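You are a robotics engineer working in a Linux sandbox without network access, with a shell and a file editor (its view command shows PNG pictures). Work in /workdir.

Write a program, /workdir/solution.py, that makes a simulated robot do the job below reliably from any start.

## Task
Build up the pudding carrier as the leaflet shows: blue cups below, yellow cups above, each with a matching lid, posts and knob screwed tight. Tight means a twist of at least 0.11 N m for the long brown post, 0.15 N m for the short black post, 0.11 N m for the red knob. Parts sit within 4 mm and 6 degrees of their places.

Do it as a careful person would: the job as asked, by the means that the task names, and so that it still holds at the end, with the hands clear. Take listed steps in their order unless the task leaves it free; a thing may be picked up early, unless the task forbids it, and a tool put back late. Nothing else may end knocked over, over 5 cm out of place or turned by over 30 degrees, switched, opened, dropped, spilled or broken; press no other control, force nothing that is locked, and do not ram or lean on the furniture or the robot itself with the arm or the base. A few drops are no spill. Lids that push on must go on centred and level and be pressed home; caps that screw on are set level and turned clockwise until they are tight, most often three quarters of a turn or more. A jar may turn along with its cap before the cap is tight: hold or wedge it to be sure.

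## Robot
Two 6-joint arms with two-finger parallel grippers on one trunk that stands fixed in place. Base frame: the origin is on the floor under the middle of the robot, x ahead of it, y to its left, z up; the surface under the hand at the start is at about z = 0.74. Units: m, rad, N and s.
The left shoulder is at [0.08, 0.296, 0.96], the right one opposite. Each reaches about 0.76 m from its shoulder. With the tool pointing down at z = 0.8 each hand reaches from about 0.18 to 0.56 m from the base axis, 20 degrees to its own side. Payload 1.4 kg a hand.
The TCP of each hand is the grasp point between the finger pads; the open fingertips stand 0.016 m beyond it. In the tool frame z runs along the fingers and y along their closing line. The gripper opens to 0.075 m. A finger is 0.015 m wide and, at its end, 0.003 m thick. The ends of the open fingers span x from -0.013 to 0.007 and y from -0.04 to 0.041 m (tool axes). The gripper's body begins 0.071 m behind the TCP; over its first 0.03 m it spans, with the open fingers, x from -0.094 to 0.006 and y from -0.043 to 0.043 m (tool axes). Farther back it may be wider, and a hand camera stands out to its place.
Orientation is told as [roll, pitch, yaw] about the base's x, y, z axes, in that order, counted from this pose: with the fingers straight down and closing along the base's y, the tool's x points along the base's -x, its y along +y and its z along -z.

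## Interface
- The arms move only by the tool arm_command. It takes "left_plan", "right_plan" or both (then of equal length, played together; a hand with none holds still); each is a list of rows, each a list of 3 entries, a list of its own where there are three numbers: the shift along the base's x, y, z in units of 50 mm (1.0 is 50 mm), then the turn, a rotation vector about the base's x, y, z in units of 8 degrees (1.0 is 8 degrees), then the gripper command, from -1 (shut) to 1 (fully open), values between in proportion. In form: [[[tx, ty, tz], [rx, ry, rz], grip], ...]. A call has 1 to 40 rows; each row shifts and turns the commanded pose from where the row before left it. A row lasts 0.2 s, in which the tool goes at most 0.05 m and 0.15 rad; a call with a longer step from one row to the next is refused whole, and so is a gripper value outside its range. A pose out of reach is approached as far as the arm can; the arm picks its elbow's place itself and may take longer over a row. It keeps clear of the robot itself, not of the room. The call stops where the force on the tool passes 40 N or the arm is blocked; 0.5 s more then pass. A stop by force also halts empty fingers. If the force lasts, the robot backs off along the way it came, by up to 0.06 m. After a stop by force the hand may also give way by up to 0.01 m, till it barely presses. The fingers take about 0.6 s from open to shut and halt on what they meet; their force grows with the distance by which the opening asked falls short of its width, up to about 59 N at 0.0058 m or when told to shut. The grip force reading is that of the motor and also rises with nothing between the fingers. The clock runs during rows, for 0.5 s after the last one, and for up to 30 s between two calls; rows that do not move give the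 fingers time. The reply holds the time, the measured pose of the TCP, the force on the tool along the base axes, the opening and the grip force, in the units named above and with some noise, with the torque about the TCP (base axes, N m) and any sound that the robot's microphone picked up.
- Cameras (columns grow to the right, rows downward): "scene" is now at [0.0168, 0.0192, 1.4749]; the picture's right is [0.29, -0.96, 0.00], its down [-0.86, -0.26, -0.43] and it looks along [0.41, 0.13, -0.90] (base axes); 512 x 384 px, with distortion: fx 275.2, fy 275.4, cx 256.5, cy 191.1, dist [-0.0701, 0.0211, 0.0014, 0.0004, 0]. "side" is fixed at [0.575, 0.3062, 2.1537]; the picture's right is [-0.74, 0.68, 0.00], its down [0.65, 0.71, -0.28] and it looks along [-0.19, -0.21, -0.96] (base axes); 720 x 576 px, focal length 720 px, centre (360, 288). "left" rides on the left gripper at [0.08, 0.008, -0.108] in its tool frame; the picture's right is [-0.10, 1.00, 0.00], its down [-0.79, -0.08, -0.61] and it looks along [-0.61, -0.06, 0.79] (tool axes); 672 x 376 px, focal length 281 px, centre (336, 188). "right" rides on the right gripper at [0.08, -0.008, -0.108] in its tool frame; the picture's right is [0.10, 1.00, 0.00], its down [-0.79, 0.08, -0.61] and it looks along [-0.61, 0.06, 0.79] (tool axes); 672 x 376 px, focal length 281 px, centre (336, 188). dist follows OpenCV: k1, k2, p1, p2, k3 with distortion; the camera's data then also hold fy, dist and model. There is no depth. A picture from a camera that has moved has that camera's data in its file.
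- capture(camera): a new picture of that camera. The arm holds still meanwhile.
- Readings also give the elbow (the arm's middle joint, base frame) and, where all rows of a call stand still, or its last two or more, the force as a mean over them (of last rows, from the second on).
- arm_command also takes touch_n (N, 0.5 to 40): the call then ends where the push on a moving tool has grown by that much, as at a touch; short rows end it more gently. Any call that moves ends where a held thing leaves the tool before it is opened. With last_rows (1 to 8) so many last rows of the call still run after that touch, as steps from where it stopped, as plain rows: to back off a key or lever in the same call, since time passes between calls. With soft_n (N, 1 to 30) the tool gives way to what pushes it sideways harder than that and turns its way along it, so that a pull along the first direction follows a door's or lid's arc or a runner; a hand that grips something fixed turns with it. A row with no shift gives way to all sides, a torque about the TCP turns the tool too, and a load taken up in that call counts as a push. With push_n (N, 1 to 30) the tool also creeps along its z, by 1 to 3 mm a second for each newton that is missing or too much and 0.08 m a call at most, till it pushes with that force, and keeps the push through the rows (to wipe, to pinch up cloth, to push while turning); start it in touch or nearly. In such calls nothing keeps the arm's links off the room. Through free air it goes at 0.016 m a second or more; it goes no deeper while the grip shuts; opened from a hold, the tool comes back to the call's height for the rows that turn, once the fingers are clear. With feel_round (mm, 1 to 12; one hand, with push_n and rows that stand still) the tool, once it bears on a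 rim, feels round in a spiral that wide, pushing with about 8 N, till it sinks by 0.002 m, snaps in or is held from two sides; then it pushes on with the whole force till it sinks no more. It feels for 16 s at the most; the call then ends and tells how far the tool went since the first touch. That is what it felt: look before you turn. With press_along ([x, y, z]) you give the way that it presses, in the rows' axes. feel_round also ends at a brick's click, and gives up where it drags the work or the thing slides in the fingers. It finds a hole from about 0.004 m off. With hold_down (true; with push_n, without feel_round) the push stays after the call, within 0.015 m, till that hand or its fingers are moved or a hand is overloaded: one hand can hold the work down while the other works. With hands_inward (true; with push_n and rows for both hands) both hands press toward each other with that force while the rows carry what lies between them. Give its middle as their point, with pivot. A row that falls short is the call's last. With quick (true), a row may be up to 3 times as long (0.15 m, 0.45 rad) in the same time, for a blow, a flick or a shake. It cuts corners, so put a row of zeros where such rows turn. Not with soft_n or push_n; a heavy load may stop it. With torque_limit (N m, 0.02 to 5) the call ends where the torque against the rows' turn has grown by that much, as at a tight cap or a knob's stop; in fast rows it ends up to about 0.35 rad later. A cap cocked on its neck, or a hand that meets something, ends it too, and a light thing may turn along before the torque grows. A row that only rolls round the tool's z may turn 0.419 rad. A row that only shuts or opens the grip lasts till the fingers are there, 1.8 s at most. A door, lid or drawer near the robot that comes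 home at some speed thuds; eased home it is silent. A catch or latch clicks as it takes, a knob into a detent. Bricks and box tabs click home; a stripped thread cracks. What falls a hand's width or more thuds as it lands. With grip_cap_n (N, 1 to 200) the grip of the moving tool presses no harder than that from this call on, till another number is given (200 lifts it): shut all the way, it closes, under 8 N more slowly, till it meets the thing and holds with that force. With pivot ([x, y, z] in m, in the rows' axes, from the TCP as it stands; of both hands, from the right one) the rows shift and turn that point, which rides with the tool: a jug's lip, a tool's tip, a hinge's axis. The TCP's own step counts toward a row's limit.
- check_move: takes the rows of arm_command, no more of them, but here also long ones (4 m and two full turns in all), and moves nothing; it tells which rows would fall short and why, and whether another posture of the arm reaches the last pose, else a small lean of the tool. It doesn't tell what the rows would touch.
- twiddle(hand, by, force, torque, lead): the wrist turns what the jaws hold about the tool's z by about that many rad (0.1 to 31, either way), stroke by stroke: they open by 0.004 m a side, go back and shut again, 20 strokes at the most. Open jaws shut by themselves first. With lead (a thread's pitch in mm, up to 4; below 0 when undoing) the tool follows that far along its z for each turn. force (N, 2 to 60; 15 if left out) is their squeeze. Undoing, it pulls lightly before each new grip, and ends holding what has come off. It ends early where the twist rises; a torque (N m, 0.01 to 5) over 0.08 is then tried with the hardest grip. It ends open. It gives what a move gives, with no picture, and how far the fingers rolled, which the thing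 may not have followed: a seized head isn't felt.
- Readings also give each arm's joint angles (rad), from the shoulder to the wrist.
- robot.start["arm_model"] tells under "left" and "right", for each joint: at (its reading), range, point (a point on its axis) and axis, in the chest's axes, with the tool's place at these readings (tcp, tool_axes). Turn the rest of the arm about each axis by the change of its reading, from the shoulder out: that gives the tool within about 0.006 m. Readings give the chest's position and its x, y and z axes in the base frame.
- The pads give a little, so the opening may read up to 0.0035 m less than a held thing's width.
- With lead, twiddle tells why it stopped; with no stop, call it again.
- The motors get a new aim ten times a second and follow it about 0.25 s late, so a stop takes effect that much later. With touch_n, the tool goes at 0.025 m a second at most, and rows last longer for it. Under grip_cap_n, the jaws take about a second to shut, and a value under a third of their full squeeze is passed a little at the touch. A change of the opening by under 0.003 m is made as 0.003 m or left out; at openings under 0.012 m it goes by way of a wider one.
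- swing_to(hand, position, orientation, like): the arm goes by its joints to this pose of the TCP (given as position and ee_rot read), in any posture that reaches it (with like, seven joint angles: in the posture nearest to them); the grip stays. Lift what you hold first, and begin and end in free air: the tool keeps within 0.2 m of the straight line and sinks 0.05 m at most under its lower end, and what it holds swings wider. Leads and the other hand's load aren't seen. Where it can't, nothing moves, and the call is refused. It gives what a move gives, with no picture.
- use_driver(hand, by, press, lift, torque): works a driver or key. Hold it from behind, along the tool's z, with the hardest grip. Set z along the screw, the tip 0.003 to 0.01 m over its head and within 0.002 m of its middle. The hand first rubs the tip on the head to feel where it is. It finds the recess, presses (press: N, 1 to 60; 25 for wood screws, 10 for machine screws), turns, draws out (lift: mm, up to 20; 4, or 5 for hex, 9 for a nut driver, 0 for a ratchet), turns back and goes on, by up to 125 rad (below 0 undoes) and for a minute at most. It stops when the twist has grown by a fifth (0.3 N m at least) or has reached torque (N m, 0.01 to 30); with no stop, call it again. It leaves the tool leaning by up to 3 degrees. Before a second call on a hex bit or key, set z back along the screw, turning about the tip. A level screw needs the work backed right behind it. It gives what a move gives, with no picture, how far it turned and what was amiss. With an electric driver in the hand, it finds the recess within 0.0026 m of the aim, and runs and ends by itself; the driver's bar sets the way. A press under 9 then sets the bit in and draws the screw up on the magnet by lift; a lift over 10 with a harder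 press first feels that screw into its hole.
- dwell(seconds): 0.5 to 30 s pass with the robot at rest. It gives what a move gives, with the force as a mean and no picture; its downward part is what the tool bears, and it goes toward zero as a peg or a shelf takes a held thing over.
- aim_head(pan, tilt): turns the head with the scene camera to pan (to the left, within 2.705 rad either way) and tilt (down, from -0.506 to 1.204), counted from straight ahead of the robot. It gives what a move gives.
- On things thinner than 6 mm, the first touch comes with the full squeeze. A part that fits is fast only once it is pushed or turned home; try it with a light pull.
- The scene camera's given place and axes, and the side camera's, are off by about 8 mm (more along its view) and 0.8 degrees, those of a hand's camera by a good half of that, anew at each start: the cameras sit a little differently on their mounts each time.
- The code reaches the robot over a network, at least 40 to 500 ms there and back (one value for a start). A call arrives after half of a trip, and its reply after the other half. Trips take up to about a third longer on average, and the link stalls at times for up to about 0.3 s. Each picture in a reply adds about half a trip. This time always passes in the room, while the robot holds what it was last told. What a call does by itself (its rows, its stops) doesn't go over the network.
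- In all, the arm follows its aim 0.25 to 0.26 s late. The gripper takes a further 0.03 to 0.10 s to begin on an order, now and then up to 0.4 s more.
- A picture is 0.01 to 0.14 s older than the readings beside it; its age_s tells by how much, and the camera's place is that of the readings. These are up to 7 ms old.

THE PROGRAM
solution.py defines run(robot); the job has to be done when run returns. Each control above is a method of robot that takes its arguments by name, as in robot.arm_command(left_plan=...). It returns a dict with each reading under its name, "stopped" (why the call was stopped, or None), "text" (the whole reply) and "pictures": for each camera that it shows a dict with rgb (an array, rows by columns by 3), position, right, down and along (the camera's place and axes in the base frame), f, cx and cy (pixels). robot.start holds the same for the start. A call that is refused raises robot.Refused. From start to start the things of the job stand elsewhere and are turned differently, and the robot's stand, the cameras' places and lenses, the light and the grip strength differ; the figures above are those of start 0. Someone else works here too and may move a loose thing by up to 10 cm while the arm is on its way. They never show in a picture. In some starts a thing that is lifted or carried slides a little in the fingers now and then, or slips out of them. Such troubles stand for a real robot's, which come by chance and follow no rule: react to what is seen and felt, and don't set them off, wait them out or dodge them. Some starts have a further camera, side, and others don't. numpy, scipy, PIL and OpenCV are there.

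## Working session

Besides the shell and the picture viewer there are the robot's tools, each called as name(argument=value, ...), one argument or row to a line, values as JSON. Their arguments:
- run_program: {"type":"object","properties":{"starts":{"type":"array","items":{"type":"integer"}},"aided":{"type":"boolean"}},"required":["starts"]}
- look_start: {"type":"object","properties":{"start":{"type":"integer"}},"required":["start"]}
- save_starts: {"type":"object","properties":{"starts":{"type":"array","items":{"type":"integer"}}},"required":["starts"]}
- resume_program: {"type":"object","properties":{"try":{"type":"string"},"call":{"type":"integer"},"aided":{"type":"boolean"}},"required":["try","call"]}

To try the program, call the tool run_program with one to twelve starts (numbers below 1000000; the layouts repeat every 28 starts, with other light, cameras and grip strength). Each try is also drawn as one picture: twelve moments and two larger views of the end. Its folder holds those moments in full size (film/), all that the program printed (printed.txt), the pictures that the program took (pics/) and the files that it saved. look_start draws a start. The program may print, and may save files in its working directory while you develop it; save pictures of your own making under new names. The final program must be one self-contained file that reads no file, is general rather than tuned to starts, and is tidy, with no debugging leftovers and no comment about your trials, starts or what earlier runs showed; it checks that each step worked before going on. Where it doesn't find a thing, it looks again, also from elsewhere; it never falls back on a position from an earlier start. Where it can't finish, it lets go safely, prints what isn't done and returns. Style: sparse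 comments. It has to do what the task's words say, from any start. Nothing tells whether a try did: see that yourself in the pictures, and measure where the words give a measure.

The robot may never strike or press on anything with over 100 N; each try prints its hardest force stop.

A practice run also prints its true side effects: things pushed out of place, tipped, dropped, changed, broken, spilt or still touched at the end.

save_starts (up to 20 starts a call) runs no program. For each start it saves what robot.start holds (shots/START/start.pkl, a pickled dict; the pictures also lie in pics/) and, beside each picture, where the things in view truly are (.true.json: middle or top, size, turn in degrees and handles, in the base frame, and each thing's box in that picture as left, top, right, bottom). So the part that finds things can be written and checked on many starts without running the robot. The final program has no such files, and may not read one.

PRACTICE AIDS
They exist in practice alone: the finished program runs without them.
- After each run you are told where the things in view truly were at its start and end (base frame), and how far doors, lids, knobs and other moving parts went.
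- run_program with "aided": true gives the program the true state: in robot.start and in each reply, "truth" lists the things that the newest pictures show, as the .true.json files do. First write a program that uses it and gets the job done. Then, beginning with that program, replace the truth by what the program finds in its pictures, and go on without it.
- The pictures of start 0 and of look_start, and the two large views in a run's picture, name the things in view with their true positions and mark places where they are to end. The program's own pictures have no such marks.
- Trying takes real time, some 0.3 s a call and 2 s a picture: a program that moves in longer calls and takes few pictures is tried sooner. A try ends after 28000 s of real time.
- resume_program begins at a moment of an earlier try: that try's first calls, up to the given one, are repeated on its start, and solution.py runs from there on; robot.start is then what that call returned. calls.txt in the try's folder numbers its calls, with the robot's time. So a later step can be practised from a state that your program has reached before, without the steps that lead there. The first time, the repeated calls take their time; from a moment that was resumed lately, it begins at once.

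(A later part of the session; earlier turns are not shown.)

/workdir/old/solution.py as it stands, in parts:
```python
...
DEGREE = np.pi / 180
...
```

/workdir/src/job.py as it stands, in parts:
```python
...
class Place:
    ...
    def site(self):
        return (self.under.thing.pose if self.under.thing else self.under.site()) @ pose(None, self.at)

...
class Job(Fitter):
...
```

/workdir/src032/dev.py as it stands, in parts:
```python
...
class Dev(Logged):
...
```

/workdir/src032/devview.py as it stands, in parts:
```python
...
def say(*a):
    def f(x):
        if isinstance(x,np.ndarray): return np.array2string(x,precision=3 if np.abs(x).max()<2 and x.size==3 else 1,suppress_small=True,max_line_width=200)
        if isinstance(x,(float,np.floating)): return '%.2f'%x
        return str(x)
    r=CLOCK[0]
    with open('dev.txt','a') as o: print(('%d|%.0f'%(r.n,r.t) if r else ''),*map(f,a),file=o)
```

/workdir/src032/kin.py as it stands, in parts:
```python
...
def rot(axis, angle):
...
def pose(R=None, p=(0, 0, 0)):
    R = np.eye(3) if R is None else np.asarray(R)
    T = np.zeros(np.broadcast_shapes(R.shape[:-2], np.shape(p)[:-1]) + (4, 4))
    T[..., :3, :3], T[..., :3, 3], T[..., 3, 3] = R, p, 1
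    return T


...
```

```bash
cd /workdir && cat > stub_inj.py <<'E'
import sys; sys.path.insert(0,'/workdir/src')
import job
from dev import *
from kin import pose, rot
ofill, oaskew = job.Job.fill, job.Job.askew
K=[0]
def fill(s,place):
    if place is s.tier and not hasattr(s,'inj'):
        ang=[4,-4,7,-7,12,-12][K[0]%6]*DEGREE; site=place.site; place.site=lambda: site()@pose(rot(2,ang))
        try: ofill(s,place); s.inj=1; say('injected',ang/DEGREE)
        finally: del place.site
    else: ofill(s,place)
job.Job.fill=fill
job.Job.askew=lambda s: oaskew(s) and (K[0]//6%3>0 or all(p.thing for p in s.places if p.name=='yellow lid'))
def run(robot):
    K[0]=int(robot.start['pictures']['scene']['rgb'].sum())
    try: job.run(Dev(robot))
    except Exception: say(traceback.format_exc()); print(traceback.format_exc())
E
cp stub_inj.py solution.py; rm -rf src034; cp -r src src034
```

```text
(no output)
```

run_program(
  starts=[321,349,342,346,350,354,347,348,339,351,358,362],
  aided=true,
)

```text
start 321: the program ran to its end; ended at 1884 s after 1051 calls; force stops 0; side effects: none; picture: runs/034_start321/film.png
truly, at the start (base frame, m): upper tier middle [0.575, -0.352, 0.764], turned -167.0 degrees; blue pudding cup middle [0.609, 0.1, 0.775], turned -90.0 degrees; blue cup lid middle [0.505, 0.283, 0.767], turned -60.0 degrees; blue pudding cup middle [0.529, 0.203, 0.775], turned -91.0 degrees; blue cup lid middle [0.36, -0.039, 0.767], turned 103.0 degrees; blue pudding cup middle [0.42, -0.182, 0.775], turned 1.0 degrees; blue cup lid middle [0.393, -0.258, 0.767], turned 13.0 degrees; yellow pudding cup middle [0.646, 0.187, 0.775], turned 34.0 degrees; yellow cup lid middle [0.359, 0.22, 0.767], turned -164.0 degrees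; yellow pudding cup middle [0.632, 0.318, 0.775], turned 160.0 degrees; yellow cup lid middle [0.393, 0.31, 0.767], turned 161.0 degrees; yellow pudding cup middle [0.509, 0.1, 0.775], turned -90.0 degrees; yellow cup lid middle [0.355, -0.387, 0.767], turned -70.0 degrees; long brown post middle [0.668, 0.067, 0.767], turned 22.0 degrees; short black post middle [0.615, -0.213, 0.766], turned 38.0 degrees; red knob middle [0.495, -0.201, 0.767], turned -86.0 degrees
truly, at the end (base frame, m): upper tier middle [0.529, -0.05, 0.849], turned -88.0 degrees; blue pudding cup middle [0.475, -0.052, 0.788], turned -100.0 degrees; blue cup lid middle [0.557, -0.005, 0.816], turned 6.0 degrees; blue pudding cup middle [0.556, -0.004, 0.788], turned 134.0 degrees; blue cup lid middle [0.558, -0.093, 0.816], turned 169.0 degrees; blue pudding cup middle [0.558, -0.094, 0.788], turned 62.0 degrees; blue cup lid middle [0.475, -0.052, 0.816], turned -81.0 degrees; yellow pudding cup middle [0.474, -0.052, 0.863], turned 8.0 degrees; yellow cup lid middle [0.557, -0.095, 0.891], turned 172.0 degrees; yellow pudding cup middle [0.557, -0.094, 0.863], turned 92.0 degrees; yellow cup lid middle [0.555, -0.005, 0.891], turned -156.0 degrees; yellow pudding cup middle [0.555, -0.004, 0.863], turned -84.0 degrees; yellow cup lid middle [0.474, -0.052, 0.891], turned 51.0 degrees; long brown post middle [0.529, -0.05, 0.819], turned 59.0 degrees; short black post middle [0.529, -0.05, 0.897], turned 81.0 degrees; red knob middle [0.529, -0.05, 0.936], turned -167.0 degrees
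Setback: the left arm stopped: stopped in row 7 (left hand): the held thing left the tool; the commanded pose is now the measured one
The pudding carrier is built.

start 349: the program ran to its end; ended at 2016 s after 996 calls; force stops 0; side effects: none; picture: runs/034_start349/film.png
truly, at the start (base frame, m): upper tier middle [0.575, -0.352, 0.764], turned -167.0 degrees; blue pudding cup middle [0.609, 0.1, 0.775], turned -90.0 degrees; blue cup lid middle [0.505, 0.283, 0.767], turned -60.0 degrees; blue pudding cup middle [0.529, 0.203, 0.775], turned -91.0 degrees; blue cup lid middle [0.36, -0.039, 0.767], turned 103.0 degrees; blue pudding cup middle [0.42, -0.182, 0.775], turned 1.0 degrees; blue cup lid middle [0.393, -0.258, 0.767], turned 13.0 degrees; yellow pudding cup middle [0.646, 0.187, 0.775], turned 34.0 degrees; yellow cup lid middle [0.359, 0.22, 0.767], turned -164.0 degrees; yellow pudding cup middle [0.632, 0.318, 0.775], turned 160.0 degrees; yellow cup lid middle [0.393, 0.31, 0.767], turned 161.0 degrees; yellow pudding cup middle [0.509, 0.1, 0.775], turned -90.0 degrees; yellow cup lid middle [0.355, -0.387, 0.767], turned -70.0 degrees; long brown post middle [0.668, 0.067, 0.767], turned 22.0 degrees; short black post middle [0.615, -0.213, 0.766], turned 38.0 degrees; red knob middle [0.495, -0.201, 0.767], turned -86.0 degrees
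truly, at the end (base frame, m): upper tier middle [0.529, -0.05, 0.849], turned 150.0 degrees; blue pudding cup middle [0.473, -0.052, 0.788], turned -105.0 degrees; blue cup lid middle [0.555, -0.005, 0.816], turned -165.0 degrees; blue pudding cup middle [0.556, -0.096, 0.788], turned -70.0 degrees; blue cup lid middle [0.556, -0.095, 0.816], turned 168.0 degrees; blue pudding cup middle [0.555, -0.004, 0.788], turned -44.0 degrees; blue cup lid middle [0.473, -0.051, 0.816], turned 128.0 degrees; yellow pudding cup middle [0.474, -0.049, 0.863], turned 9.0 degrees; yellow cup lid middle [0.556, -0.006, 0.891], turned -104.0 degrees; yellow pudding cup middle [0.556, -0.005, 0.863], turned 46.0 degrees; yellow cup lid middle [0.474, -0.05, 0.891], turned -164.0 degrees; yellow pudding cup middle [0.557, -0.097, 0.863], turned -125.0 degrees; yellow cup lid middle [0.557, -0.097, 0.891], turned -110.0 degrees; long brown post middle [0.529, -0.05, 0.819], turned 39.0 degrees; short black post middle [0.529, -0.05, 0.897], turned 82.0 degrees; red knob middle [0.529, -0.05, 0.936], turned -55.0 degrees
The pudding carrier is built.

start 342: the program ran to its end; ended at 2109 s after 1133 calls; force stops 0; side effects: none; picture: runs/034_start342/film.png
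truly, at the start (base frame, m): upper tier middle [0.519, -0.185, 0.764], turned -90.0 degrees; blue pudding cup middle [0.347, 0.245, 0.775], turned 7.0 degrees; blue cup lid middle [0.474, 0.394, 0.767], turned 158.0 degrees; blue pudding cup middle [0.585, 0.332, 0.775], turned 155.0 degrees; blue cup lid middle [0.499, 0.278, 0.767], turned -95.0 degrees; blue pudding cup middle [0.328, -0.159, 0.775], turned -178.0 degrees; blue cup lid middle [0.372, -0.289, 0.767], turned 47.0 degrees; yellow pudding cup middle [0.659, 0.111, 0.767], turned 104.0 degrees; yellow cup lid middle [0.376, 0.324, 0.767], turned -14.0 degrees; yellow pudding cup middle [0.568, 0.426, 0.775], turned 114.0 degrees; yellow cup lid middle [0.351, 0.425, 0.767], turned 7.0 degrees; yellow pudding cup middle [0.459, 0.2, 0.775], turned -90.0 degrees; yellow cup lid middle [0.469, -0.325, 0.767], turned 162.0 degrees; long brown post middle [0.272, 0.179, 0.757], turned 132.0 degrees; short black post middle [0.598, -0.038, 0.766], turned -118.0 degrees; red knob middle [0.356, 0.121, 0.767], turned -82.0 degrees
truly, at the end (base frame, m): upper tier middle [0.478, 0.051, 0.849], turned -92.0 degrees; blue pudding cup middle [0.505, 0.098, 0.788], turned 80.0 degrees; blue cup lid middle [0.423, 0.052, 0.816], turned 159.0 degrees; blue pudding cup middle [0.424, 0.052, 0.788], turned 164.0 degrees; blue cup lid middle [0.503, 0.006, 0.816], turned 164.0 degrees; blue pudding cup middle [0.504, 0.005, 0.788], turned -129.0 degrees; blue cup lid middle [0.506, 0.098, 0.816], turned -13.0 degrees; yellow pudding cup middle [0.504, 0.005, 0.863], turned -127.0 degrees; yellow cup lid middle [0.504, 0.005, 0.891], turned 29.0 degrees; yellow pudding cup middle [0.426, 0.052, 0.863], turned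 51.0 degrees; yellow cup lid middle [0.507, 0.094, 0.891], turned 41.0 degrees; yellow pudding cup middle [0.507, 0.095, 0.863], turned -22.0 degrees; yellow cup lid middle [0.426, 0.05, 0.891], turned -5.0 degrees; long brown post middle [0.478, 0.051, 0.819], turned 82.0 degrees; short black post middle [0.478, 0.051, 0.897], turned 116.0 degrees; red knob middle [0.478, 0.051, 0.936], turned -70.0 degrees
Setback: the short post can't be gripped where it lies
Setback: the short post has swung in the fingers
Setback: the left arm stopped: stopped in row 30 (left hand): the held thing left the tool; the commanded pose is now the measured one
Setback: the left arm stopped: stopped in row 4 (left hand): the held thing left the tool; the commanded pose is now the measured one
Setback: the blue cup has slipped from the fingers
The pudding carrier is built.

start 346: the program ran to its end; ended at 1785 s after 899 calls; force stops 0; side effects: none; picture: runs/034_start346/film.png
truly, at the start (base frame, m): upper tier middle [0.421, -0.29, 0.764], turned -179.0 degrees; blue pudding cup middle [0.492, 0.151, 0.775], turned 103.0 degrees; blue cup lid middle [0.413, 0.353, 0.767], turned -93.0 degrees; blue pudding cup middle [0.316, 0.339, 0.775], turned -40.0 degrees; blue cup lid middle [0.363, 0.228, 0.767], turned -98.0 degrees; blue pudding cup middle [0.284, -0.14, 0.775], turned 50.0 degrees; blue cup lid middle [0.259, -0.237, 0.767], turned -90.0 degrees; yellow pudding cup middle [0.254, 0.137, 0.775], turned -106.0 degrees; yellow cup lid middle [0.204, 0.023, 0.767], turned -139.0 degrees; yellow pudding cup middle [0.507, 0.368, 0.775], turned -116.0 degrees; yellow cup lid middle [0.188, 0.332, 0.762], turned 83.0 degrees; yellow pudding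 cup middle [0.359, 0.15, 0.775], turned -90.0 degrees; yellow cup lid middle [0.242, -0.365, 0.767], turned 173.0 degrees; long brown post middle [0.401, -0.127, 0.767], turned 22.0 degrees; short black post middle [0.214, -0.052, 0.766], turned 151.0 degrees; red knob middle [0.177, -0.152, 0.756], turned 113.0 degrees
truly, at the end (base frame, m): upper tier middle [0.378, 0.0, 0.849], turned -89.0 degrees; blue pudding cup middle [0.324, 0.0, 0.788], turned -33.0 degrees; blue cup lid middle [0.408, -0.047, 0.816], turned -48.0 degrees; blue pudding cup middle [0.407, -0.046, 0.788], turned 170.0 degrees; blue cup lid middle [0.406, 0.046, 0.816], turned -136.0 degrees; blue pudding cup middle [0.407, 0.046, 0.788], turned 47.0 degrees; blue cup lid middle [0.325, 0.0, 0.816], turned -30.0 degrees; yellow pudding cup middle [0.325, -0.002, 0.863], turned -156.0 degrees; yellow cup lid middle [0.404, 0.046, 0.891], turned 27.0 degrees; yellow pudding cup middle [0.407, -0.046, 0.863], turned 179.0 degrees; yellow cup lid middle [0.325, -0.002, 0.891], turned -94.0 degrees; yellow pudding cup middle [0.404, 0.047, 0.863], turned -144.0 degrees; yellow cup lid middle [0.407, -0.046, 0.891], turned 135.0 degrees; long brown post middle [0.379, 0.001, 0.819], turned -176.0 degrees; short black post middle [0.379, 0.001, 0.897], turned -165.0 degrees; red knob middle [0.379, 0.0, 0.936], turned -17.0 degrees
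The pudding carrier is built.

start 350: the program ran to its end; ended at 1721 s after 901 calls; force stops 0; side effects: none; picture: runs/034_start350/film.png
truly, at the start (base frame, m): upper tier middle [0.519, -0.185, 0.764], turned -90.0 degrees; blue pudding cup middle [0.532, 0.191, 0.775], turned 1.0 degrees; blue cup lid middle [0.484, 0.396, 0.767], turned 32.0 degrees; blue pudding cup middle [0.459, 0.287, 0.775], turned -90.0 degrees; blue cup lid middle [0.325, 0.216, 0.767], turned 175.0 degrees; blue pudding cup middle [0.313, -0.11, 0.775], turned -152.0 degrees; blue cup lid middle [0.301, -0.023, 0.767], turned 25.0 degrees; yellow pudding cup middle [0.533, 0.29, 0.775], turned -104.0 degrees; yellow cup lid middle [0.359, 0.287, 0.767], turned -90.0 degrees; yellow pudding cup middle [0.637, 0.382, 0.769], turned -61.0 degrees; yellow cup lid middle [0.365, 0.423, 0.767], turned 41.0 degrees; yellow pudding cup middle [0.434, 0.198, 0.775], turned 176.0 degrees; yellow cup lid middle [0.46, -0.339, 0.763], turned 25.0 degrees; long brown post middle [0.339, 0.11, 0.806], turned -90.0 degrees; short black post middle [0.339, 0.05, 0.792], turned -90.0 degrees; red knob middle [0.351, -0.395, 0.753], turned -118.0 degrees
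truly, at the end (base frame, m): upper tier middle [0.479, 0.051, 0.849], turned -89.0 degrees; blue pudding cup middle [0.425, 0.05, 0.788], turned 169.0 degrees; blue cup lid middle [0.425, 0.051, 0.816], turned -32.0 degrees; blue pudding cup middle [0.507, 0.003, 0.788], turned -169.0 degrees; blue cup lid middle [0.507, 0.003, 0.816], turned 170.0 degrees; blue pudding cup middle [0.505, 0.098, 0.788], turned -128.0 degrees; blue cup lid middle [0.504, 0.098, 0.816], turned 86.0 degrees; yellow pudding cup middle [0.507, 0.004, 0.863], turned 172.0 degrees; yellow cup lid middle [0.508, 0.003, 0.891], turned 18.0 degrees; yellow pudding cup middle [0.425, 0.052, 0.863], turned -88.0 degrees; yellow cup lid middle [0.505, 0.095, 0.891], turned 77.0 degrees; yellow pudding cup middle [0.505, 0.096, 0.863], turned -168.0 degrees; yellow cup lid middle [0.425, 0.052, 0.891], turned 165.0 degrees; long brown post middle [0.479, 0.05, 0.819], turned 166.0 degrees; short black post middle [0.479, 0.05, 0.897], turned -76.0 degrees; red knob middle [0.479, 0.05, 0.936], turned 97.0 degrees
Setback: the left arm stopped: stopped in row 4 (left hand): the held thing left the tool; the commanded pose is now the measured one
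Setback: the yellow cup has slipped from the fingers
Setback: the left arm stopped: stopped in row 14 (left hand): the held thing left the tool; the commanded pose is now the measured one
The pudding carrier is built.

start 354: the program ran to its end; ended at 1860 s after 939 calls; force stops 0; side effects: none; picture: runs/034_start354/film.png
truly, at the start (base frame, m): upper tier middle [0.519, -0.185, 0.764], turned -90.0 degrees; blue pudding cup middle [0.636, 0.125, 0.769], turned 171.0 degrees; blue cup lid middle [0.444, 0.417, 0.767], turned -175.0 degrees; blue pudding cup middle [0.638, 0.388, 0.768], turned -100.0 degrees; blue cup lid middle [0.446, 0.283, 0.767], turned 42.0 degrees; blue pudding cup middle [0.379, -0.114, 0.775], turned 6.0 degrees; blue cup lid middle [0.488, -0.321, 0.767], turned 160.0 degrees; yellow pudding cup middle [0.538, 0.327, 0.775], turned -60.0 degrees; yellow cup lid middle [0.313, 0.276, 0.767], turned 20.0 degrees; yellow pudding cup middle [0.552, 0.448, 0.769], turned -8.0 degrees; yellow cup lid middle [0.357, 0.395, 0.767], turned 95.0 degrees; yellow pudding cup middle [0.459, 0.2, 0.775], turned -90.0 degrees; yellow cup lid middle [0.379, -0.283, 0.767], turned 141.0 degrees; long brown post middle [0.332, 0.119, 0.767], turned 22.0 degrees; short black post middle [0.353, -0.188, 0.766], turned 29.0 degrees; red knob middle [0.339, -0.01, 0.767], turned -90.0 degrees
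truly, at the end (base frame, m): upper tier middle [0.48, 0.051, 0.849], turned -91.0 degrees; blue pudding cup middle [0.428, 0.052, 0.788], turned 166.0 degrees; blue cup lid middle [0.507, 0.003, 0.816], turned -156.0 degrees; blue pudding cup middle [0.507, 0.003, 0.788], turned -159.0 degrees; blue cup lid middle [0.427, 0.052, 0.816], turned -54.0 degrees; blue pudding cup middle [0.508, 0.097, 0.788], turned 115.0 degrees; blue cup lid middle [0.509, 0.097, 0.816], turned -132.0 degrees; yellow pudding cup middle [0.508, 0.095, 0.863], turned -37.0 degrees; yellow cup lid middle [0.508, 0.094, 0.891], turned 54.0 degrees; yellow pudding cup middle [0.425, 0.05, 0.863], turned -102.0 degrees; yellow cup lid middle [0.504, 0.005, 0.891], turned -5.0 degrees; yellow pudding cup middle [0.504, 0.005, 0.863], turned -67.0 degrees; yellow cup lid middle [0.424, 0.05, 0.891], turned 91.0 degrees; long brown post middle [0.48, 0.051, 0.819], turned 113.0 degrees; short black post middle [0.48, 0.051, 0.897], turned -161.0 degrees; red knob middle [0.48, 0.051, 0.936], turned -71.0 degrees
The pudding carrier is built.

start 347: the program ran to its end; ended at 1796 s after 930 calls; force stops 0; side effects: none; picture: runs/034_start347/film.png
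truly, at the start (base frame, m): upper tier middle [0.495, -0.325, 0.764], turned 80.0 degrees; blue pudding cup middle [0.534, 0.154, 0.775], turned -153.0 degrees; blue cup lid middle [0.406, 0.344, 0.767], turned 156.0 degrees; blue pudding cup middle [0.392, 0.236, 0.775], turned 127.0 degrees; blue cup lid middle [0.309, 0.15, 0.767], turned -90.0 degrees; blue pudding cup middle [0.281, -0.246, 0.775], turned -50.0 degrees; blue cup lid middle [0.54, -0.158, 0.767], turned -29.0 degrees; yellow pudding cup middle [0.52, 0.247, 0.775], turned -106.0 degrees; yellow cup lid middle [0.237, 0.273, 0.762], turned -163.0 degrees; yellow pudding cup middle [0.511, 0.374, 0.775], turned 40.0 degrees; yellow cup lid middle [0.265, 0.389, 0.763], turned 143.0 degrees; yellow pudding cup middle [0.388, 0.136, 0.775], turned 169.0 degrees; yellow cup lid middle [0.325, -0.375, 0.767], turned -54.0 degrees; long brown post middle [0.214, 0.105, 0.753], turned 180.0 degrees; short black post middle [0.319, 0.209, 0.766], turned -65.0 degrees; red knob middle [0.291, -0.073, 0.767], turned -28.0 degrees
truly, at the end (base frame, m): upper tier middle [0.429, 0.001, 0.849], turned 31.0 degrees; blue pudding cup middle [0.455, 0.047, 0.788], turned 147.0 degrees; blue cup lid middle [0.456, -0.045, 0.816], turned -167.0 degrees; blue pudding cup middle [0.456, -0.046, 0.788], turned 92.0 degrees; blue cup lid middle [0.456, 0.046, 0.816], turned -65.0 degrees; blue pudding cup middle [0.376, 0.001, 0.788], turned 86.0 degrees; blue cup lid middle [0.376, 0.002, 0.816], turned 127.0 degrees; yellow pudding cup middle [0.375, 0.002, 0.863], turned -177.0 degrees; yellow cup lid middle [0.375, 0.001, 0.891], turned 77.0 degrees; yellow pudding cup middle [0.455, -0.044, 0.863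], turned 21.0 degrees; yellow cup lid middle [0.455, 0.046, 0.891], turned 160.0 degrees; yellow pudding cup middle [0.456, 0.047, 0.863], turned 164.0 degrees; yellow cup lid middle [0.455, -0.043, 0.891], turned 70.0 degrees; long brown post middle [0.429, 0.001, 0.819], turned 62.0 degrees; short black post middle [0.429, 0.001, 0.897], turned 46.0 degrees; red knob middle [0.429, 0.001, 0.936], turned 2.0 degrees
Setback: the right arm stopped: stopped in row 5 (right hand): the held thing left the tool; the commanded pose is now the measured one
Setback: the left arm stopped: stopped in row 4 (left hand): the held thing left the tool; the commanded pose is now the measured one
The pudding carrier is built.

start 348: the program ran to its end; ended at 1615 s after 925 calls; force stops 0; side effects: none; picture: runs/034_start348/film.png
truly, at the start (base frame, m): upper tier middle [0.449, -0.395, 0.764], turned 90.0 degrees; blue pudding cup middle [0.505, -0.255, 0.775], turned -164.0 degrees; blue cup lid middle [0.433, 0.239, 0.767], turned -121.0 degrees; blue pudding cup middle [0.409, 0.137, 0.775], turned -90.0 degrees; blue cup lid middle [0.257, -0.023, 0.767], turned 13.0 degrees; blue pudding cup middle [0.269, -0.251, 0.775], turned -164.0 degrees; blue cup lid middle [0.309, -0.337, 0.767], turned -90.0 degrees; yellow pudding cup middle [0.527, 0.164, 0.775], turned 39.0 degrees; yellow cup lid middle [0.289, 0.143, 0.767], turned -79.0 degrees; yellow pudding cup middle [0.539, 0.273, 0.775], turned -104.0 degrees; yellow cup lid middle [0.305, 0.279, 0.767], turned 148.0 degrees; yellow pudding cup middle [0.409, 0.05, 0.775], turned -90.0 degrees; yellow cup lid middle [0.309, -0.424, 0.767], turned -90.0 degrees; long brown post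 middle [0.563, -0.098, 0.766], turned -123.0 degrees; short black post middle [0.257, -0.431, 0.766], turned 13.0 degrees; red knob middle [0.298, -0.095, 0.767], turned 45.0 degrees
truly, at the end (base frame, m): upper tier middle [0.428, -0.099, 0.849], turned 149.0 degrees; blue pudding cup middle [0.457, -0.054, 0.788], turned -126.0 degrees; blue cup lid middle [0.373, -0.1, 0.816], turned -123.0 degrees; blue pudding cup middle [0.455, -0.147, 0.788], turned -170.0 degrees; blue cup lid middle [0.454, -0.146, 0.816], turned 39.0 degrees; blue pudding cup middle [0.374, -0.099, 0.788], turned -29.0 degrees; blue cup lid middle [0.457, -0.055, 0.816], turned -11.0 degrees; yellow pudding cup middle [0.455, -0.053, 0.863], turned 73.0 degrees; yellow cup lid middle [0.457, -0.145, 0.891], turned -101.0 degrees; yellow pudding cup middle [0.456, -0.145, 0.863], turned -137.0 degrees; yellow cup lid middle [0.456, -0.054, 0.891], turned 166.0 degrees; yellow pudding cup middle [0.376, -0.1, 0.863], turned -161.0 degrees; yellow cup lid middle [0.376, -0.1, 0.891], turned -56.0 degrees; long brown post middle [0.429, -0.1, 0.819], turned -122.0 degrees; short black post middle [0.429, -0.1, 0.897], turned -138.0 degrees; red knob middle [0.429, -0.1, 0.936], turned 47.0 degrees
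Setback: the right arm stopped: stopped in row 6 (right hand): the held thing left the tool; the commanded pose is now the measured one
Setback: the left arm stopped: stopped in row 6 (left hand): the held thing left the tool; the commanded pose is now the measured one
The pudding carrier is built.

start 339: the program ran to its end; ended at 1972 s after 937 calls; force stops 0; side effects: none; picture: runs/034_start339/film.png
truly, at the start (base frame, m): upper tier middle [0.568, -0.399, 0.764], turned 92.0 degrees; blue pudding cup middle [0.588, 0.244, 0.775], turned 180.0 degrees; blue cup lid middle [0.589, 0.133, 0.767], turned 18.0 degrees; blue pudding cup middle [0.686, 0.107, 0.769], turned -133.0 degrees; blue cup lid middle [0.405, 0.135, 0.767], turned -7.0 degrees; blue pudding cup middle [0.544, -0.244, 0.775], turned -128.0 degrees; blue cup lid middle [0.412, -0.279, 0.767], turned -36.0 degrees; yellow pudding cup middle [0.686, -0.03, 0.769], turned 65.0 degrees; yellow cup lid middle [0.364, -0.097, 0.767], turned 143.0 degrees; yellow pudding cup middle [0.334, 0.233, 0.77], turned 97.0 degrees; yellow cup lid middle [0.428, 0.225, 0.767], turned -144.0 degrees; yellow pudding cup middle [0.494, 0.045, 0.775], turned 58.0 degrees; yellow cup lid middle [0.389, -0.442, 0.767], turned -55.0 degrees; long brown post middle [0.32, -0.285, 0.753], turned 175.0 degrees; short black post middle [0.34, -0.183, 0.76], turned 138.0 degrees; red knob middle [0.659, -0.112, 0.767], turned 48.0 degrees
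truly, at the end (base frame, m): upper tier middle [0.529, -0.099, 0.849], turned 151.0 degrees; blue pudding cup middle [0.555, -0.054, 0.788], turned 80.0 degrees; blue cup lid middle [0.474, -0.101, 0.816], turned 48.0 degrees; blue pudding cup middle [0.474, -0.1, 0.788], turned 172.0 degrees; blue cup lid middle [0.558, -0.146, 0.816], turned -7.0 degrees; blue pudding cup middle [0.557, -0.147, 0.788], turned 152.0 degrees; blue cup lid middle [0.556, -0.054, 0.816], turned -53.0 degrees; yellow pudding cup middle [0.556, -0.054, 0.863], turned 60.0 degrees; yellow cup lid middle [0.557, -0.054, 0.891], turned 98.0 degrees; yellow pudding cup middle [0.477, -0.1, 0.863], turned -12.0 degrees; yellow cup lid middle [0.477, -0.1, 0.891], turned -100.0 degrees; yellow pudding cup middle [0.556, -0.147, 0.863], turned 78.0 degrees; yellow cup lid middle [0.557, -0.146, 0.891], turned 60.0 degrees; long brown post middle [0.529, -0.1, 0.819], turned -20.0 degrees; short black post middle [0.529, -0.1, 0.897], turned 118.0 degrees; red knob middle [0.529, -0.1, 0.936], turned 33.0 degrees
The pudding carrier is built.

start 351: the program ran to its end; ended at 1681 s after 848 calls; force stops 0; side effects: none; picture: runs/034_start351/film.png
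truly, at the start (base frame, m): upper tier middle [0.469, -0.185, 0.764], turned -90.0 degrees; blue pudding cup middle [0.526, 0.193, 0.775], turned -170.0 degrees; blue cup lid middle [0.341, 0.38, 0.767], turned 117.0 degrees; blue pudding cup middle [0.446, 0.285, 0.775], turned -155.0 degrees; blue cup lid middle [0.264, 0.144, 0.767], turned -29.0 degrees; blue pudding cup middle [0.391, -0.326, 0.775], turned 13.0 degrees; blue cup lid middle [0.309, -0.187, 0.767], turned -90.0 degrees; yellow pudding cup middle [0.563, 0.12, 0.775], turned 94.0 degrees; yellow cup lid middle [0.309, 0.287, 0.767], turned -90.0 degrees; yellow pudding cup middle [0.563, 0.356, 0.775], turned -20.0 degrees; yellow cup lid middle [0.251, 0.404, 0.767], turned 49.0 degrees; yellow pudding cup middle [0.409, 0.2, 0.775], turned -90.0 degrees; yellow cup lid middle [0.24, -0.262, 0.763], turned -81.0 degrees; long brown post middle [0.58, 0.234, 0.764], turned -76.0 degrees; short black post middle [0.289, 0.05, 0.792], turned -90.0 degrees; red knob middle [0.277, -0.046, 0.767], turned -143.0 degrees
truly, at the end (base frame, m): upper tier middle [0.429, 0.051, 0.849], turned -90.0 degrees; blue pudding cup middle [0.375, 0.05, 0.788], turned -1.0 degrees; blue cup lid middle [0.374, 0.05, 0.816], turned 56.0 degrees; blue pudding cup middle [0.456, 0.097, 0.788], turned -145.0 degrees; blue cup lid middle [0.456, 0.097, 0.816], turned -53.0 degrees; blue pudding cup middle [0.456, 0.003, 0.788], turned -42.0 degrees; blue cup lid middle [0.456, 0.004, 0.816], turned 11.0 degrees; yellow pudding cup middle [0.376, 0.052, 0.863], turned 145.0 degrees; yellow cup lid middle [0.455, 0.095, 0.891], turned -50.0 degrees; yellow pudding cup middle [0.456, 0.095, 0.863], turned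 -139.0 degrees; yellow cup lid middle [0.455, 0.002, 0.891], turned -111.0 degrees; yellow pudding cup middle [0.456, 0.004, 0.863], turned -54.0 degrees; yellow cup lid middle [0.376, 0.051, 0.891], turned 58.0 degrees; long brown post middle [0.429, 0.05, 0.819], turned 145.0 degrees; short black post middle [0.429, 0.05, 0.897], turned 4.0 degrees; red knob middle [0.429, 0.05, 0.936], turned -76.0 degrees
The pudding carrier is built.

start 358: the program ran to its end; ended at 1755 s after 971 calls; force stops 0; side effects: none; picture: runs/034_start358/film.png
truly, at the start (base frame, m): upper tier middle [0.569, -0.335, 0.764], turned -90.0 degrees; blue pudding cup middle [0.567, 0.058, 0.775], turned 54.0 degrees; blue cup lid middle [0.495, 0.221, 0.767], turned 119.0 degrees; blue pudding cup middle [0.384, -0.071, 0.775], turned 57.0 degrees; blue cup lid middle [0.424, 0.044, 0.767], turned 125.0 degrees; blue pudding cup middle [0.409, -0.25, 0.775], turned -90.0 degrees; blue cup lid middle [0.375, -0.411, 0.767], turned 29.0 degrees; yellow pudding cup middle [0.609, 0.137, 0.775], turned -90.0 degrees; yellow cup lid middle [0.393, 0.187, 0.767], turned -34.0 degrees; yellow pudding cup middle [0.685, 0.232, 0.769], turned 76.0 degrees; yellow cup lid middle [0.386, 0.291, 0.762], turned -81.0 degrees; yellow pudding cup middle [0.71, -0.047, 0.767], turned -92.0 degrees; yellow cup lid middle [0.412, -0.492, 0.762], turned 82.0 degrees; long brown post middle [0.457, -0.315, 0.767], turned -11.0 degrees; short black post middle [0.495, 0.024, 0.766], turned -30.0 degrees; red knob middle [0.4, -0.185, 0.767], turned 137.0 degrees
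truly, at the end (base frame, m): upper tier middle [0.527, -0.1, 0.849], turned -87.0 degrees; blue pudding cup middle [0.473, -0.103, 0.788], turned 85.0 degrees; blue cup lid middle [0.557, -0.144, 0.816], turned 91.0 degrees; blue pudding cup middle [0.557, -0.145, 0.788], turned 79.0 degrees; blue cup lid middle [0.473, -0.103, 0.816], turned -173.0 degrees; blue pudding cup middle [0.554, -0.053, 0.788], turned -113.0 degrees; blue cup lid middle [0.555, -0.053, 0.816], turned 10.0 degrees; yellow pudding cup middle [0.55, -0.05, 0.863], turned -157.0 degrees; yellow cup lid middle [0.556, -0.145, 0.891], turned -77.0 degrees; yellow pudding cup middle [0.474, -0.102, 0.863], turned -6.0 degrees; yellow cup lid middle [0.475, -0.103, 0.891], turned 143.0 degrees; yellow pudding cup middle [0.556, -0.144, 0.863], turned -109.0 degrees; yellow cup lid middle [0.551, -0.05, 0.891], turned -167.0 degrees; long brown post middle [0.528, -0.1, 0.819], turned 155.0 degrees; short black post middle [0.528, -0.1, 0.897], turned 85.0 degrees; red knob middle [0.528, -0.1, 0.936], turned 63.0 degrees
Setback: the short post can't be set down as it is held
Setback: the yellow cup doesn't sit in its place
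The pudding carrier is built.

start 362: the program ran to its end; ended at 1820 s after 903 calls; force stops 0; side effects: none; picture: runs/034_start362/film.png
truly, at the start (base frame, m): upper tier middle [0.515, -0.168, 0.764], turned -170.0 degrees; blue pudding cup middle [0.531, 0.198, 0.775], turned -45.0 degrees; blue cup lid middle [0.487, 0.416, 0.767], turned -110.0 degrees; blue pudding cup middle [0.504, 0.322, 0.775], turned -153.0 degrees; blue cup lid middle [0.419, 0.196, 0.767], turned -135.0 degrees; blue pudding cup middle [0.323, -0.347, 0.769], turned -29.0 degrees; blue cup lid middle [0.303, -0.15, 0.767], turned -6.0 degrees; yellow pudding cup middle [0.606, 0.287, 0.775], turned -15.0 degrees; yellow cup lid middle [0.316, 0.302, 0.767], turned -43.0 degrees; yellow pudding cup middle [0.595, 0.397, 0.775], turned 128.0 degrees; yellow cup lid middle [0.356, 0.392, 0.767], turned 122.0 degrees; yellow pudding cup middle [0.636, 0.093, 0.769], turned -100.0 degrees; yellow cup lid middle [0.469, -0.34, 0.762], turned 37.0 degrees; long brown post middle [0.341, -0.058, 0.767], turned 35.0 degrees; short black post middle [0.287, 0.118, 0.759], turned -139.0 degrees; red knob middle [0.319, 0.048, 0.767], turned 122.0 degrees
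truly, at the end (base frame, m): upper tier middle [0.478, 0.051, 0.849], turned 150.0 degrees; blue pudding cup middle [0.425, 0.05, 0.788], turned -72.0 degrees; blue cup lid middle [0.505, 0.098, 0.816], turned -57.0 degrees; blue pudding cup middle [0.506, 0.098, 0.788], turned -94.0 degrees; blue cup lid middle [0.425, 0.049, 0.816], turned 154.0 degrees; blue pudding cup middle [0.504, 0.003, 0.788], turned 146.0 degrees; blue cup lid middle [0.504, 0.002, 0.816], turned 79.0 degrees; yellow pudding cup middle [0.505, 0.097, 0.863], turned -20.0 degrees; yellow cup lid middle [0.506, 0.006, 0.891], turned 1.0 degrees; yellow pudding cup middle [0.505, 0.006, 0.863], turned 132.0 degrees; yellow cup lid middle [0.504, 0.096, 0.891], turned 87.0 degrees; yellow pudding cup middle [0.424, 0.053, 0.863], turned -89.0 degrees; yellow cup lid middle [0.423, 0.053, 0.891], turned -174.0 degrees; long brown post middle [0.478, 0.051, 0.819], turned -121.0 degrees; short black post middle [0.478, 0.051, 0.897], turned 91.0 degrees; red knob middle [0.478, 0.051, 0.936], turned 179.0 degrees
The pudding carrier is built.
```

```bash
cd /workdir; for r in runs/034_*; do echo "== $r"; grep -E "injected|steer|SETBACK|set yellow cup" $r/dev.txt | cut -c1-150; echo "   final tier: $(grep 'stroke.*tier' $r/dev.txt | awk '{print $NF}' | sed -n '1p;$p' | tr '\n' ' ')"; done
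```

```text
== runs/034_start321
439|776 injected -12.00
463|809   set yellow cup True 0.76 [ 0.7 -0.4  0.5  0. ] [ 0.408  0.516 -0.501]
483|841   set yellow cup True 0.76 [ 2.4 -0.8  1.7  0. ] [ 0.6  2.3 -0.8]
504|869   set yellow cup True 0.77 [ 0.8 -0.4  1.   0. ] [-0.716  0.401 -0.387]
516|889 SETBACK the left arm stopped: stopped in row 7 (left hand): the held thing left the tool; the commanded pose is now the measured one
619|1058   steer True False [  0.9   0.2   0.1 -13.6] [-1.458  0.877 -0.308] [59, -102, 131, -86]
624|1062   steer True False [  0.9   0.6   0.2 -11.1] [-1.419  0.821 -0.318] [59, -100, 131, -86]
629|1066   steer True False [ 1.   0.7  0.3 -3.8] [-1.507  0.669 -0.316] [59, -93, 131, -86]
634|1070   steer True False [1.1 0.9 0.2 1.4] [-1.555  0.55  -0.318] [59, -88, 131, -86]
639|1074   steer True False [1.2 0.9 0.5 1.7] [-1.569  0.554 -0.304] [59, -87, 131, -86]
644|1078   steer True False [1.2 0.9 0.9 1.8] [-1.582  0.553 -0.297] [59, -87, 131, -86]
651|1085   steered True False [1.2 0.5 0.6 2.5] [-0.86  -1.177 -0.063] [59, -86, 131, -86]
664|1109   steer True False [1.1 0.1 0.5 2.9] [-1.7 -2.7 -2.1] [59, -86, 131, -86]
669|1113   steer True False [1.1 0.1 0.8 2.2] [-1.7 -4.1 -3.7] [59, -86, 131, -86]
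672|1115   steer True False [1.1 0.3 0.8 1.7] [-1.1  0.  -3.7] [59, -87, 131, -86]
676|1118   steer True False [1.1 0.3 0.8 1.4] [-1.   1.2 -3.4] [59, -87, 131, -86]
678|1120   steer True False [1.1 0.5 0.9 1. ] [-0.9  1.4 -3.3] [59, -88, 131, -86]
679|1120   steer True False [1.2 0.5 0.9 1. ] [-1.   1.4 -3.2] [59, -88, 131, -86]
686|1128   steered True False [1.1 0.2 0.1 0.9] [-1.224  1.668 -0.952] [59, -88, 131, -86]
   final tier: 0.8 1.2 
== runs/034_start339
441|929 injected 4.00
460|963   set yellow cup True 0.77 [ 1.1 -0.1  0.6  0. ] [ 0.535 -0.896 -0.181]
483|1001   set yellow cup True 0.77 [ 2.2 -0.6  2.   0. ] [ 1.955 -0.931 -0.741]
503|1034   set yellow cup True 0.72 [ 0.4 -0.2  0.4  0. ] [ 0.405 -0.154 -0.208]
573|1160   steer True False [0.5 0.6 0.4 5.6] [-0.333  0.262  0.006] [-20, 156, 4, 33]
578|1165   steer True False [0.5 0.4 0.2 4.5] [-1.5  2.6  0. ] [-20, 155, 4, 33]
582|1169   steer True False [0.6 0.5 0.3 0.7] [-1.3  3.2  0.2] [-20, 151, 4, 33]
589|1177   steered True False [0.5 0.4 0.4 0.6] [ 1.145  1.028 -0.2  ] [-20, 151, 4, 33]
   final tier: 0.5 0.8 
== runs/034_start342
58|177 SETBACK the short post can't be gripped where it lies
70|220 SETBACK the short post has swung in the fingers
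95|272 SETBACK the left arm stopped: stopped in row 30 (left hand): the held thing left the tool; the commanded pose is now the measured one
343|714 SETBACK the left arm stopped: stopped in row 4 (left hand): the held thing left the tool; the commanded pose is now the measured one
348|721 SETBACK the blue cup has slipped from the fingers
480|916 injected -12.00
500|944   set yellow cup True 0.74 [ 1.5 -0.9  0.9  0. ] [ 0.929 -1.221 -0.853]
520|977   set yellow cup True 0.73 [ 2.1 -0.1  0.8  0. ] [ 1.123  1.734 -0.101]
539|1006   set yellow cup True 0.80 [ 1.1 -0.7  0.1  0. ] [ 0.87  -0.72  -0.733]
547|1016   steer True True [  0.3  -0.1   0.9 -11.4] [-0.626 -0.83  -0.47 ] [82, -102, -160, -83]
552|1020   steer True True [ 0.5 -0.1  0.9 -7.3] [ 0.063 -0.873 -0.341] [82, -98, -160, -83]
557|1024   steer True True [ 0.6  0.1  0.6 -1.2] [ 0.089 -1.124 -0.479] [82, -92, -160, -83]
559|1025   steer True True [ 0.7  0.1  0.5 -0.9] [ 0.205 -1.053 -0.542] [82, -92, -160, -83]
560|1025   steer True True [ 0.8  0.1  0.5 -0.9] [ 0.24  -1.015 -0.584] [82, -92, -160, -83]
561|1025   steer True True [ 0.8  0.2  0.5 -0.8] [ 0.31  -1.011 -0.646] [82, -92, -160, -83]
568|1032   steered True True [ 0.8  0.1  0.9 -0.6] [ 0.855 -1.595 -1.163] [82, -91, -160, -83]
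899|1642   set yellow cup True 0.76 [0.5 0.6 0.3 0. ] [-0.349  0.315  0.559]
   final tier: -0.4 -1.2 
== runs/034_start346
382|730 injected -12.00
402|764   set yellow cup True 0.86 [ 0.3 -0.1  1.1  0. ] [ 0.279  0.107 -0.071]
419|796   set yellow cup True 0.79 [ 2.  -0.2  0.5  0. ] [ 1.565 -1.29  -0.215]
440|826   set yellow cup True 0.85 [ 0.5 -0.7  0.8  0. ] [ 0.455 -0.202 -0.694]
448|842   steer True True [  0.3   0.1   0.6 -12.3] [-0.8   -0.337 -0.054] [-175, -102, -14, 113]
453|846   steer True True [  0.3  -0.1   0.6 -10.3] [-1.973  1.096 -0.026] [-175, -100, -14, 113]
458|851   steer True True [ 0.3  0.2  0.6 -2.8] [-2.   1.5  0.6] [-175, -93, -14, 113]
463|855   steer True True [0.7 0.  0.5 1.3] [-2.4  1.7  0.9] [-175, -89, -14, 113]
466|858   steer True True [ 0.7 -0.   0.5  1.4] [-2.3  1.9  1. ] [-175, -88, -14, 113]
469|860   steer True True [0.4 0.1 0.7 1.4] [-2.1  2.   1.5] [-175, -89, -14, 113]
476|868   steered True True [ 0.5 -0.3  0.3  1.1] [-0.498 -0.043  0.926] [-175, -89, -14, 113]
   final tier: 1.0 0.5 
== runs/034_start347
44|103 SETBACK the right arm stopped: stopped in row 5 (right hand): the held thing left the tool; the commanded pose is now the measured one
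425|812 injected 12.00
446|847   set yellow cup True 0.79 [1.8 0.7 0.9 0. ] [-1.39  -1.087  0.72 ]
465|874   set yellow cup True 0.73 [ 1.5 -0.6  0.5  0. ] [ 1.057 -1.067 -0.664]
483|902   set yellow cup True 0.82 [ 2.  -1.3  0.4  0. ] [ 1.137 -1.564 -1.365]
513|957 SETBACK the left arm stopped: stopped in row 4 (left hand): the held thing left the tool; the commanded pose is now the measured one
585|1072   steer True False [ 0.6 -0.1  0.3 13.5] [ 0.137 -1.468 -0.08 ] [62, 44, 137, -28]
590|1076   steer True False [ 0.7  0.1  0.7 12.1] [-0.593  1.616  0.41 ] [62, 43, 137, -28]
595|1081   steer True False [0.8 0.3 0.8 8.2] [-0.2  2.2  0.3] [62, 39, 137, -28]
600|1085   steer True False [0.8 0.8 0.8 0.9] [-0.   2.8  0.5] [62, 31, 137, -28]
601|1085   steer True False [0.8 0.8 0.7 0.9] [-0.2  2.6  0.5] [62, 31, 137, -28]
602|1085   steer True False [0.7 0.8 0.7 0.8] [-0.4  2.5  0.5] [62, 31, 137, -28]
609|1094   steered True False [0.6 0.6 0.5 0.8] [ 0.   2.6 -0.1] [62, 31, 137, -28]
   final tier: 0.8 0.8 
== runs/034_start348
233|434 SETBACK the right arm stopped: stopped in row 6 (right hand): the held thing left the tool; the commanded pose is now the measured one
348|608 SETBACK the left arm stopped: stopped in row 6 (left hand): the held thing left the tool; the commanded pose is now the measured one
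410|685 injected -7.00
430|715   set yellow cup True 0.80 [ 0.3 -0.6  0.4  0. ] [-0.289 -0.154 -0.627]
451|745   set yellow cup True 0.76 [ 0.4 -0.   0.7  0. ] [ 0.171  0.343 -0.013]
469|772   set yellow cup True 0.77 [ 1.9 -1.2  0.6  0. ] [ 0.956 -1.598 -1.205]
478|787   steer True True [ 0.1 -0.4  0.7 -6.9] [-0.377  1.184  0.691] [-122, 143, 13, 45]
483|791   steer True True [ 0.1  0.1  0.6 -5.5] [0.6 2.  0.2] [-122, 145, 13, 45]
488|795   steer True True [ 0.6  0.3  0.8 -1.3] [1.135 1.809 0.17 ] [-122, 149, 13, 45]
490|796   steer True True [ 0.7  0.2  1.  -1.1] [1.423 1.589 0.116] [-122, 149, 13, 45]
491|796   steer True True [ 0.8  0.2  1.  -1. ] [1.449 1.514 0.131] [-122, 149, 13, 45]
492|796   steer True True [ 0.8  0.1  0.9 -0.9] [1.501 1.478 0.123] [-122, 149, 13, 45]
499|803   steered True True [ 0.8 -0.2  0.6 -0.7] [1.32  1.126 0.678] [-122, 150, 13, 45]
   final tier: -0.4 -0.5 
== runs/034_start349
473|948 injected 12.00
494|982   set yellow cup True 0.82 [ 2.  -0.2  1.9  0. ] [ 1.976 -0.336 -0.34 ]
513|1013   set yellow cup True 0.81 [ 2.7 -1.1  0.8  0. ] [ 1.7 -2.  -1.2]
531|1042   set yellow cup True 0.78 [ 0.7 -0.4  1.   0. ] [-0.552  0.36  -0.374]
540|1060   steer True True [ 0.3 -0.   0.6 11.2] [ 0.727 -0.128 -0.344] [39, 161, 130, -86]
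545|1064   steer True True [ 0.3 -0.2  0.9  8.3] [ 0.828  1.639 -0.538] [39, 159, 130, -86]
550|1069   steer True True [0.4 0.3 1.3 2.7] [ 0.955  1.522 -0.863] [39, 153, 130, -86]
555|1074   steer True True [ 0.5  0.2  1.1 -0. ] [ 1.306  1.381 -1.404] [39, 151, 130, -86]
562|1082   steered True True [ 0.4  0.1  0.4 -0. ] [ 1.33   1.424 -1.061] [39, 150, 130, -86]
   final tier: -0.2 -0.8 
== runs/034_start350
364|657 injected 12.00
373|676 SETBACK the left arm stopped: stopped in row 4 (left hand): the held thing left the tool; the commanded pose is now the measured one
378|685 SETBACK the yellow cup has slipped from the fingers
405|725   set yellow cup True 0.72 [0.9 1.2 0.7 0. ] [-0.298 -0.923  1.186]
423|750   set yellow cup True 0.76 [ 1.6 -0.9  0.3  0. ] [-0.763 -1.483 -0.805]
442|779   set yellow cup True 0.67 [ 5.1 -3.4  0.4  0. ] [-4.9 -1.4 -3.3]
453|798   steer True True [ 0.5 -0.2  0.5 12.8] [-1.1  2.6  0.2] [166, -77, -90, -118]
458|802   steer True True [ 0.7 -0.2  0.7  5.2] [-0.7  3.3  0.6] [166, -85, -90, -118]
462|806   steer True True [0.7 0.  0.7 0.5] [-0.9  3.7  1. ] [166, -89, -90, -118]
469|813   steered True True [ 0.7 -0.1  1.   0.4] [0.4 3.5 1.4] [166, -90, -90, -118]
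485|848 SETBACK the left arm stopped: stopped in row 14 (left hand): the held thing left the tool; the commanded pose is now the measured one
   final tier: 0.5 0.6 
== runs/034_start351
358|679 injected 4.00
379|715   set yellow cup True 0.71 [1.3 0.3 0.8 0. ] [-0.013 -1.292  0.176]
402|750   set yellow cup True 0.73 [ 2.2 -1.2  0.7  0. ] [-0.919 -1.993 -1.175]
420|785   set yellow cup True 0.78 [ 0.9 -0.6  0.9  0. ] [ 0.838 -0.204 -0.599]
496|922   steer True True [ 0.5 -0.1  0.8  5.7] [ 1.004 -0.186 -0.665] [145, -84, -90, -143]
499|925   steer True True [ 0.7 -0.2  1.2  4. ] [ 1.   2.2 -0.7] [145, -86, -90, -143]
503|928   steer True True [ 0.8 -0.   1.2  0.6] [ 1.4  2.4 -0.7] [145, -89, -90, -143]
510|936   steered True True [0.6 0.3 0.6 0.4] [ 1.231  1.943 -0.941] [145, -90, -90, -143]
   final tier: 0.4 0.5 
== runs/034_start354
428|823 injected -12.00
447|854   set yellow cup True 0.80 [ 2.  -0.7  0.4  0. ] [ 0.968 -1.758 -0.654]
466|884   set yellow cup True 0.79 [ 1.2 -0.   0.4  0. ] [-0.327  1.177  0.002]
486|916   set yellow cup True 0.75 [ 0.7 -0.2  0.5  0. ] [-0.697  0.023 -0.189]
571|1070   steer True False [  0.5   0.1   0.5 -11.8] [-1.867  0.785  0.169] [114, -102, 29, -90]
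576|1075   steer True False [ 0.6 -0.   1.1 -8.9] [-1.606 -1.696  0.326] [114, -100, 29, -90]
581|1080   steer True False [ 0.7 -0.1  1.5 -3.6] [-0.5 -2.3  0. ] [114, -94, 29, -90]
586|1084   steer True False [ 0.8 -0.2  1.5 -1.7] [ 0.1 -2.5 -0.2] [114, -92, 29, -90]
589|1087   steer True False [ 0.8 -0.3  1.6 -0.8] [ 0.4 -2.6  0. ] [114, -91, 29, -90]
596|1095   steered True False [ 0.6 -0.1  0.7 -0.7] [ 0.4 -2.6  0.5] [114, -91, 29, -90]
   final tier: -0.7 -0.9 
== runs/034_start358
69|171 SETBACK the short post can't be set down as it is held
436|767 injected 4.00
458|800   set yellow cup True 0.82 [ 1.5 -1.3  1.5  0. ] [ 0.06   1.611 -1.237]
481|833   set yellow cup True 0.75 [ 1.3 -0.5  0.8  0. ] [-1.32   0.253 -0.381]
500|860   set yellow cup False 0.56 [ 2.  -4.5  1.   0. ] [-1.7  1.2 -4.5]
504|865 SETBACK the yellow cup doesn't sit in its place
527|896   set yellow cup True 0.83 [ 2.2 -1.6  0.3  0. ] [ 2.1  0.5 -1.6]
534|906   steer True True [0.5 0.2 0.7 5.2] [ 1.205  0.585 -0.99 ] [155, -83, 130, 137]
539|910   steer True True [0.5 0.3 1.1 4.2] [ 2.2  1.5 -1.3] [155, -84, 130, 137]
542|912   steer True True [0.5 0.1 1.2 1.4] [ 2.2  1.7 -1.2] [155, -86, 130, 137]
544|913   steer True True [0.5 0.2 1.  1.1] [ 2.8  1.8 -1.3] [155, -87, 130, 137]
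545|913   steer True True [0.5 0.2 1.1 1. ] [ 2.5  1.7 -1.2] [155, -87, 130, 137]
546|913   steer True True [0.5 0.2 1.2 0.9] [ 2.7  1.6 -1. ] [155, -87, 130, 137]
553|921   steered True True [ 0.6 -0.1  0.4  0.7] [ 1.176  1.963 -1.362] [155, -87, 130, 137]
   final tier: 1.3 1.2 
== runs/034_start362
392|764 injected 7.00
413|802   set yellow cup True 0.75 [0.6 0.3 0.8 0. ] [ 0.498 -0.358  0.264]
432|831   set yellow cup True 0.76 [ 1.1 -0.9  0.6  0. ] [ 0.596 -0.829 -0.97 ]
449|864   set yellow cup True 0.76 [ 2.5 -3.6  1.3  0. ] [-1.3  2.1 -3.6]
460|882   steer True True [ 0.8 -0.2  0.5  7.5] [ 0.445  0.359 -0.478] [-121, 157, -49, 122]
465|887   steer True True [ 0.9 -0.1  0.4  4. ] [ 0.5  2.2 -0.5] [-121, 154, -49, 122]
468|890   steer True True [ 1.  -0.1  0.5  0.6] [ 0.7  2.2 -0.3] [-121, 151, -49, 122]
475|898   steered True True [1.  0.3 0.5 0.6] [ 0.342  1.961 -0.496] [-121, 151, -49, 122]
   final tier: 0.5 0.4 
```

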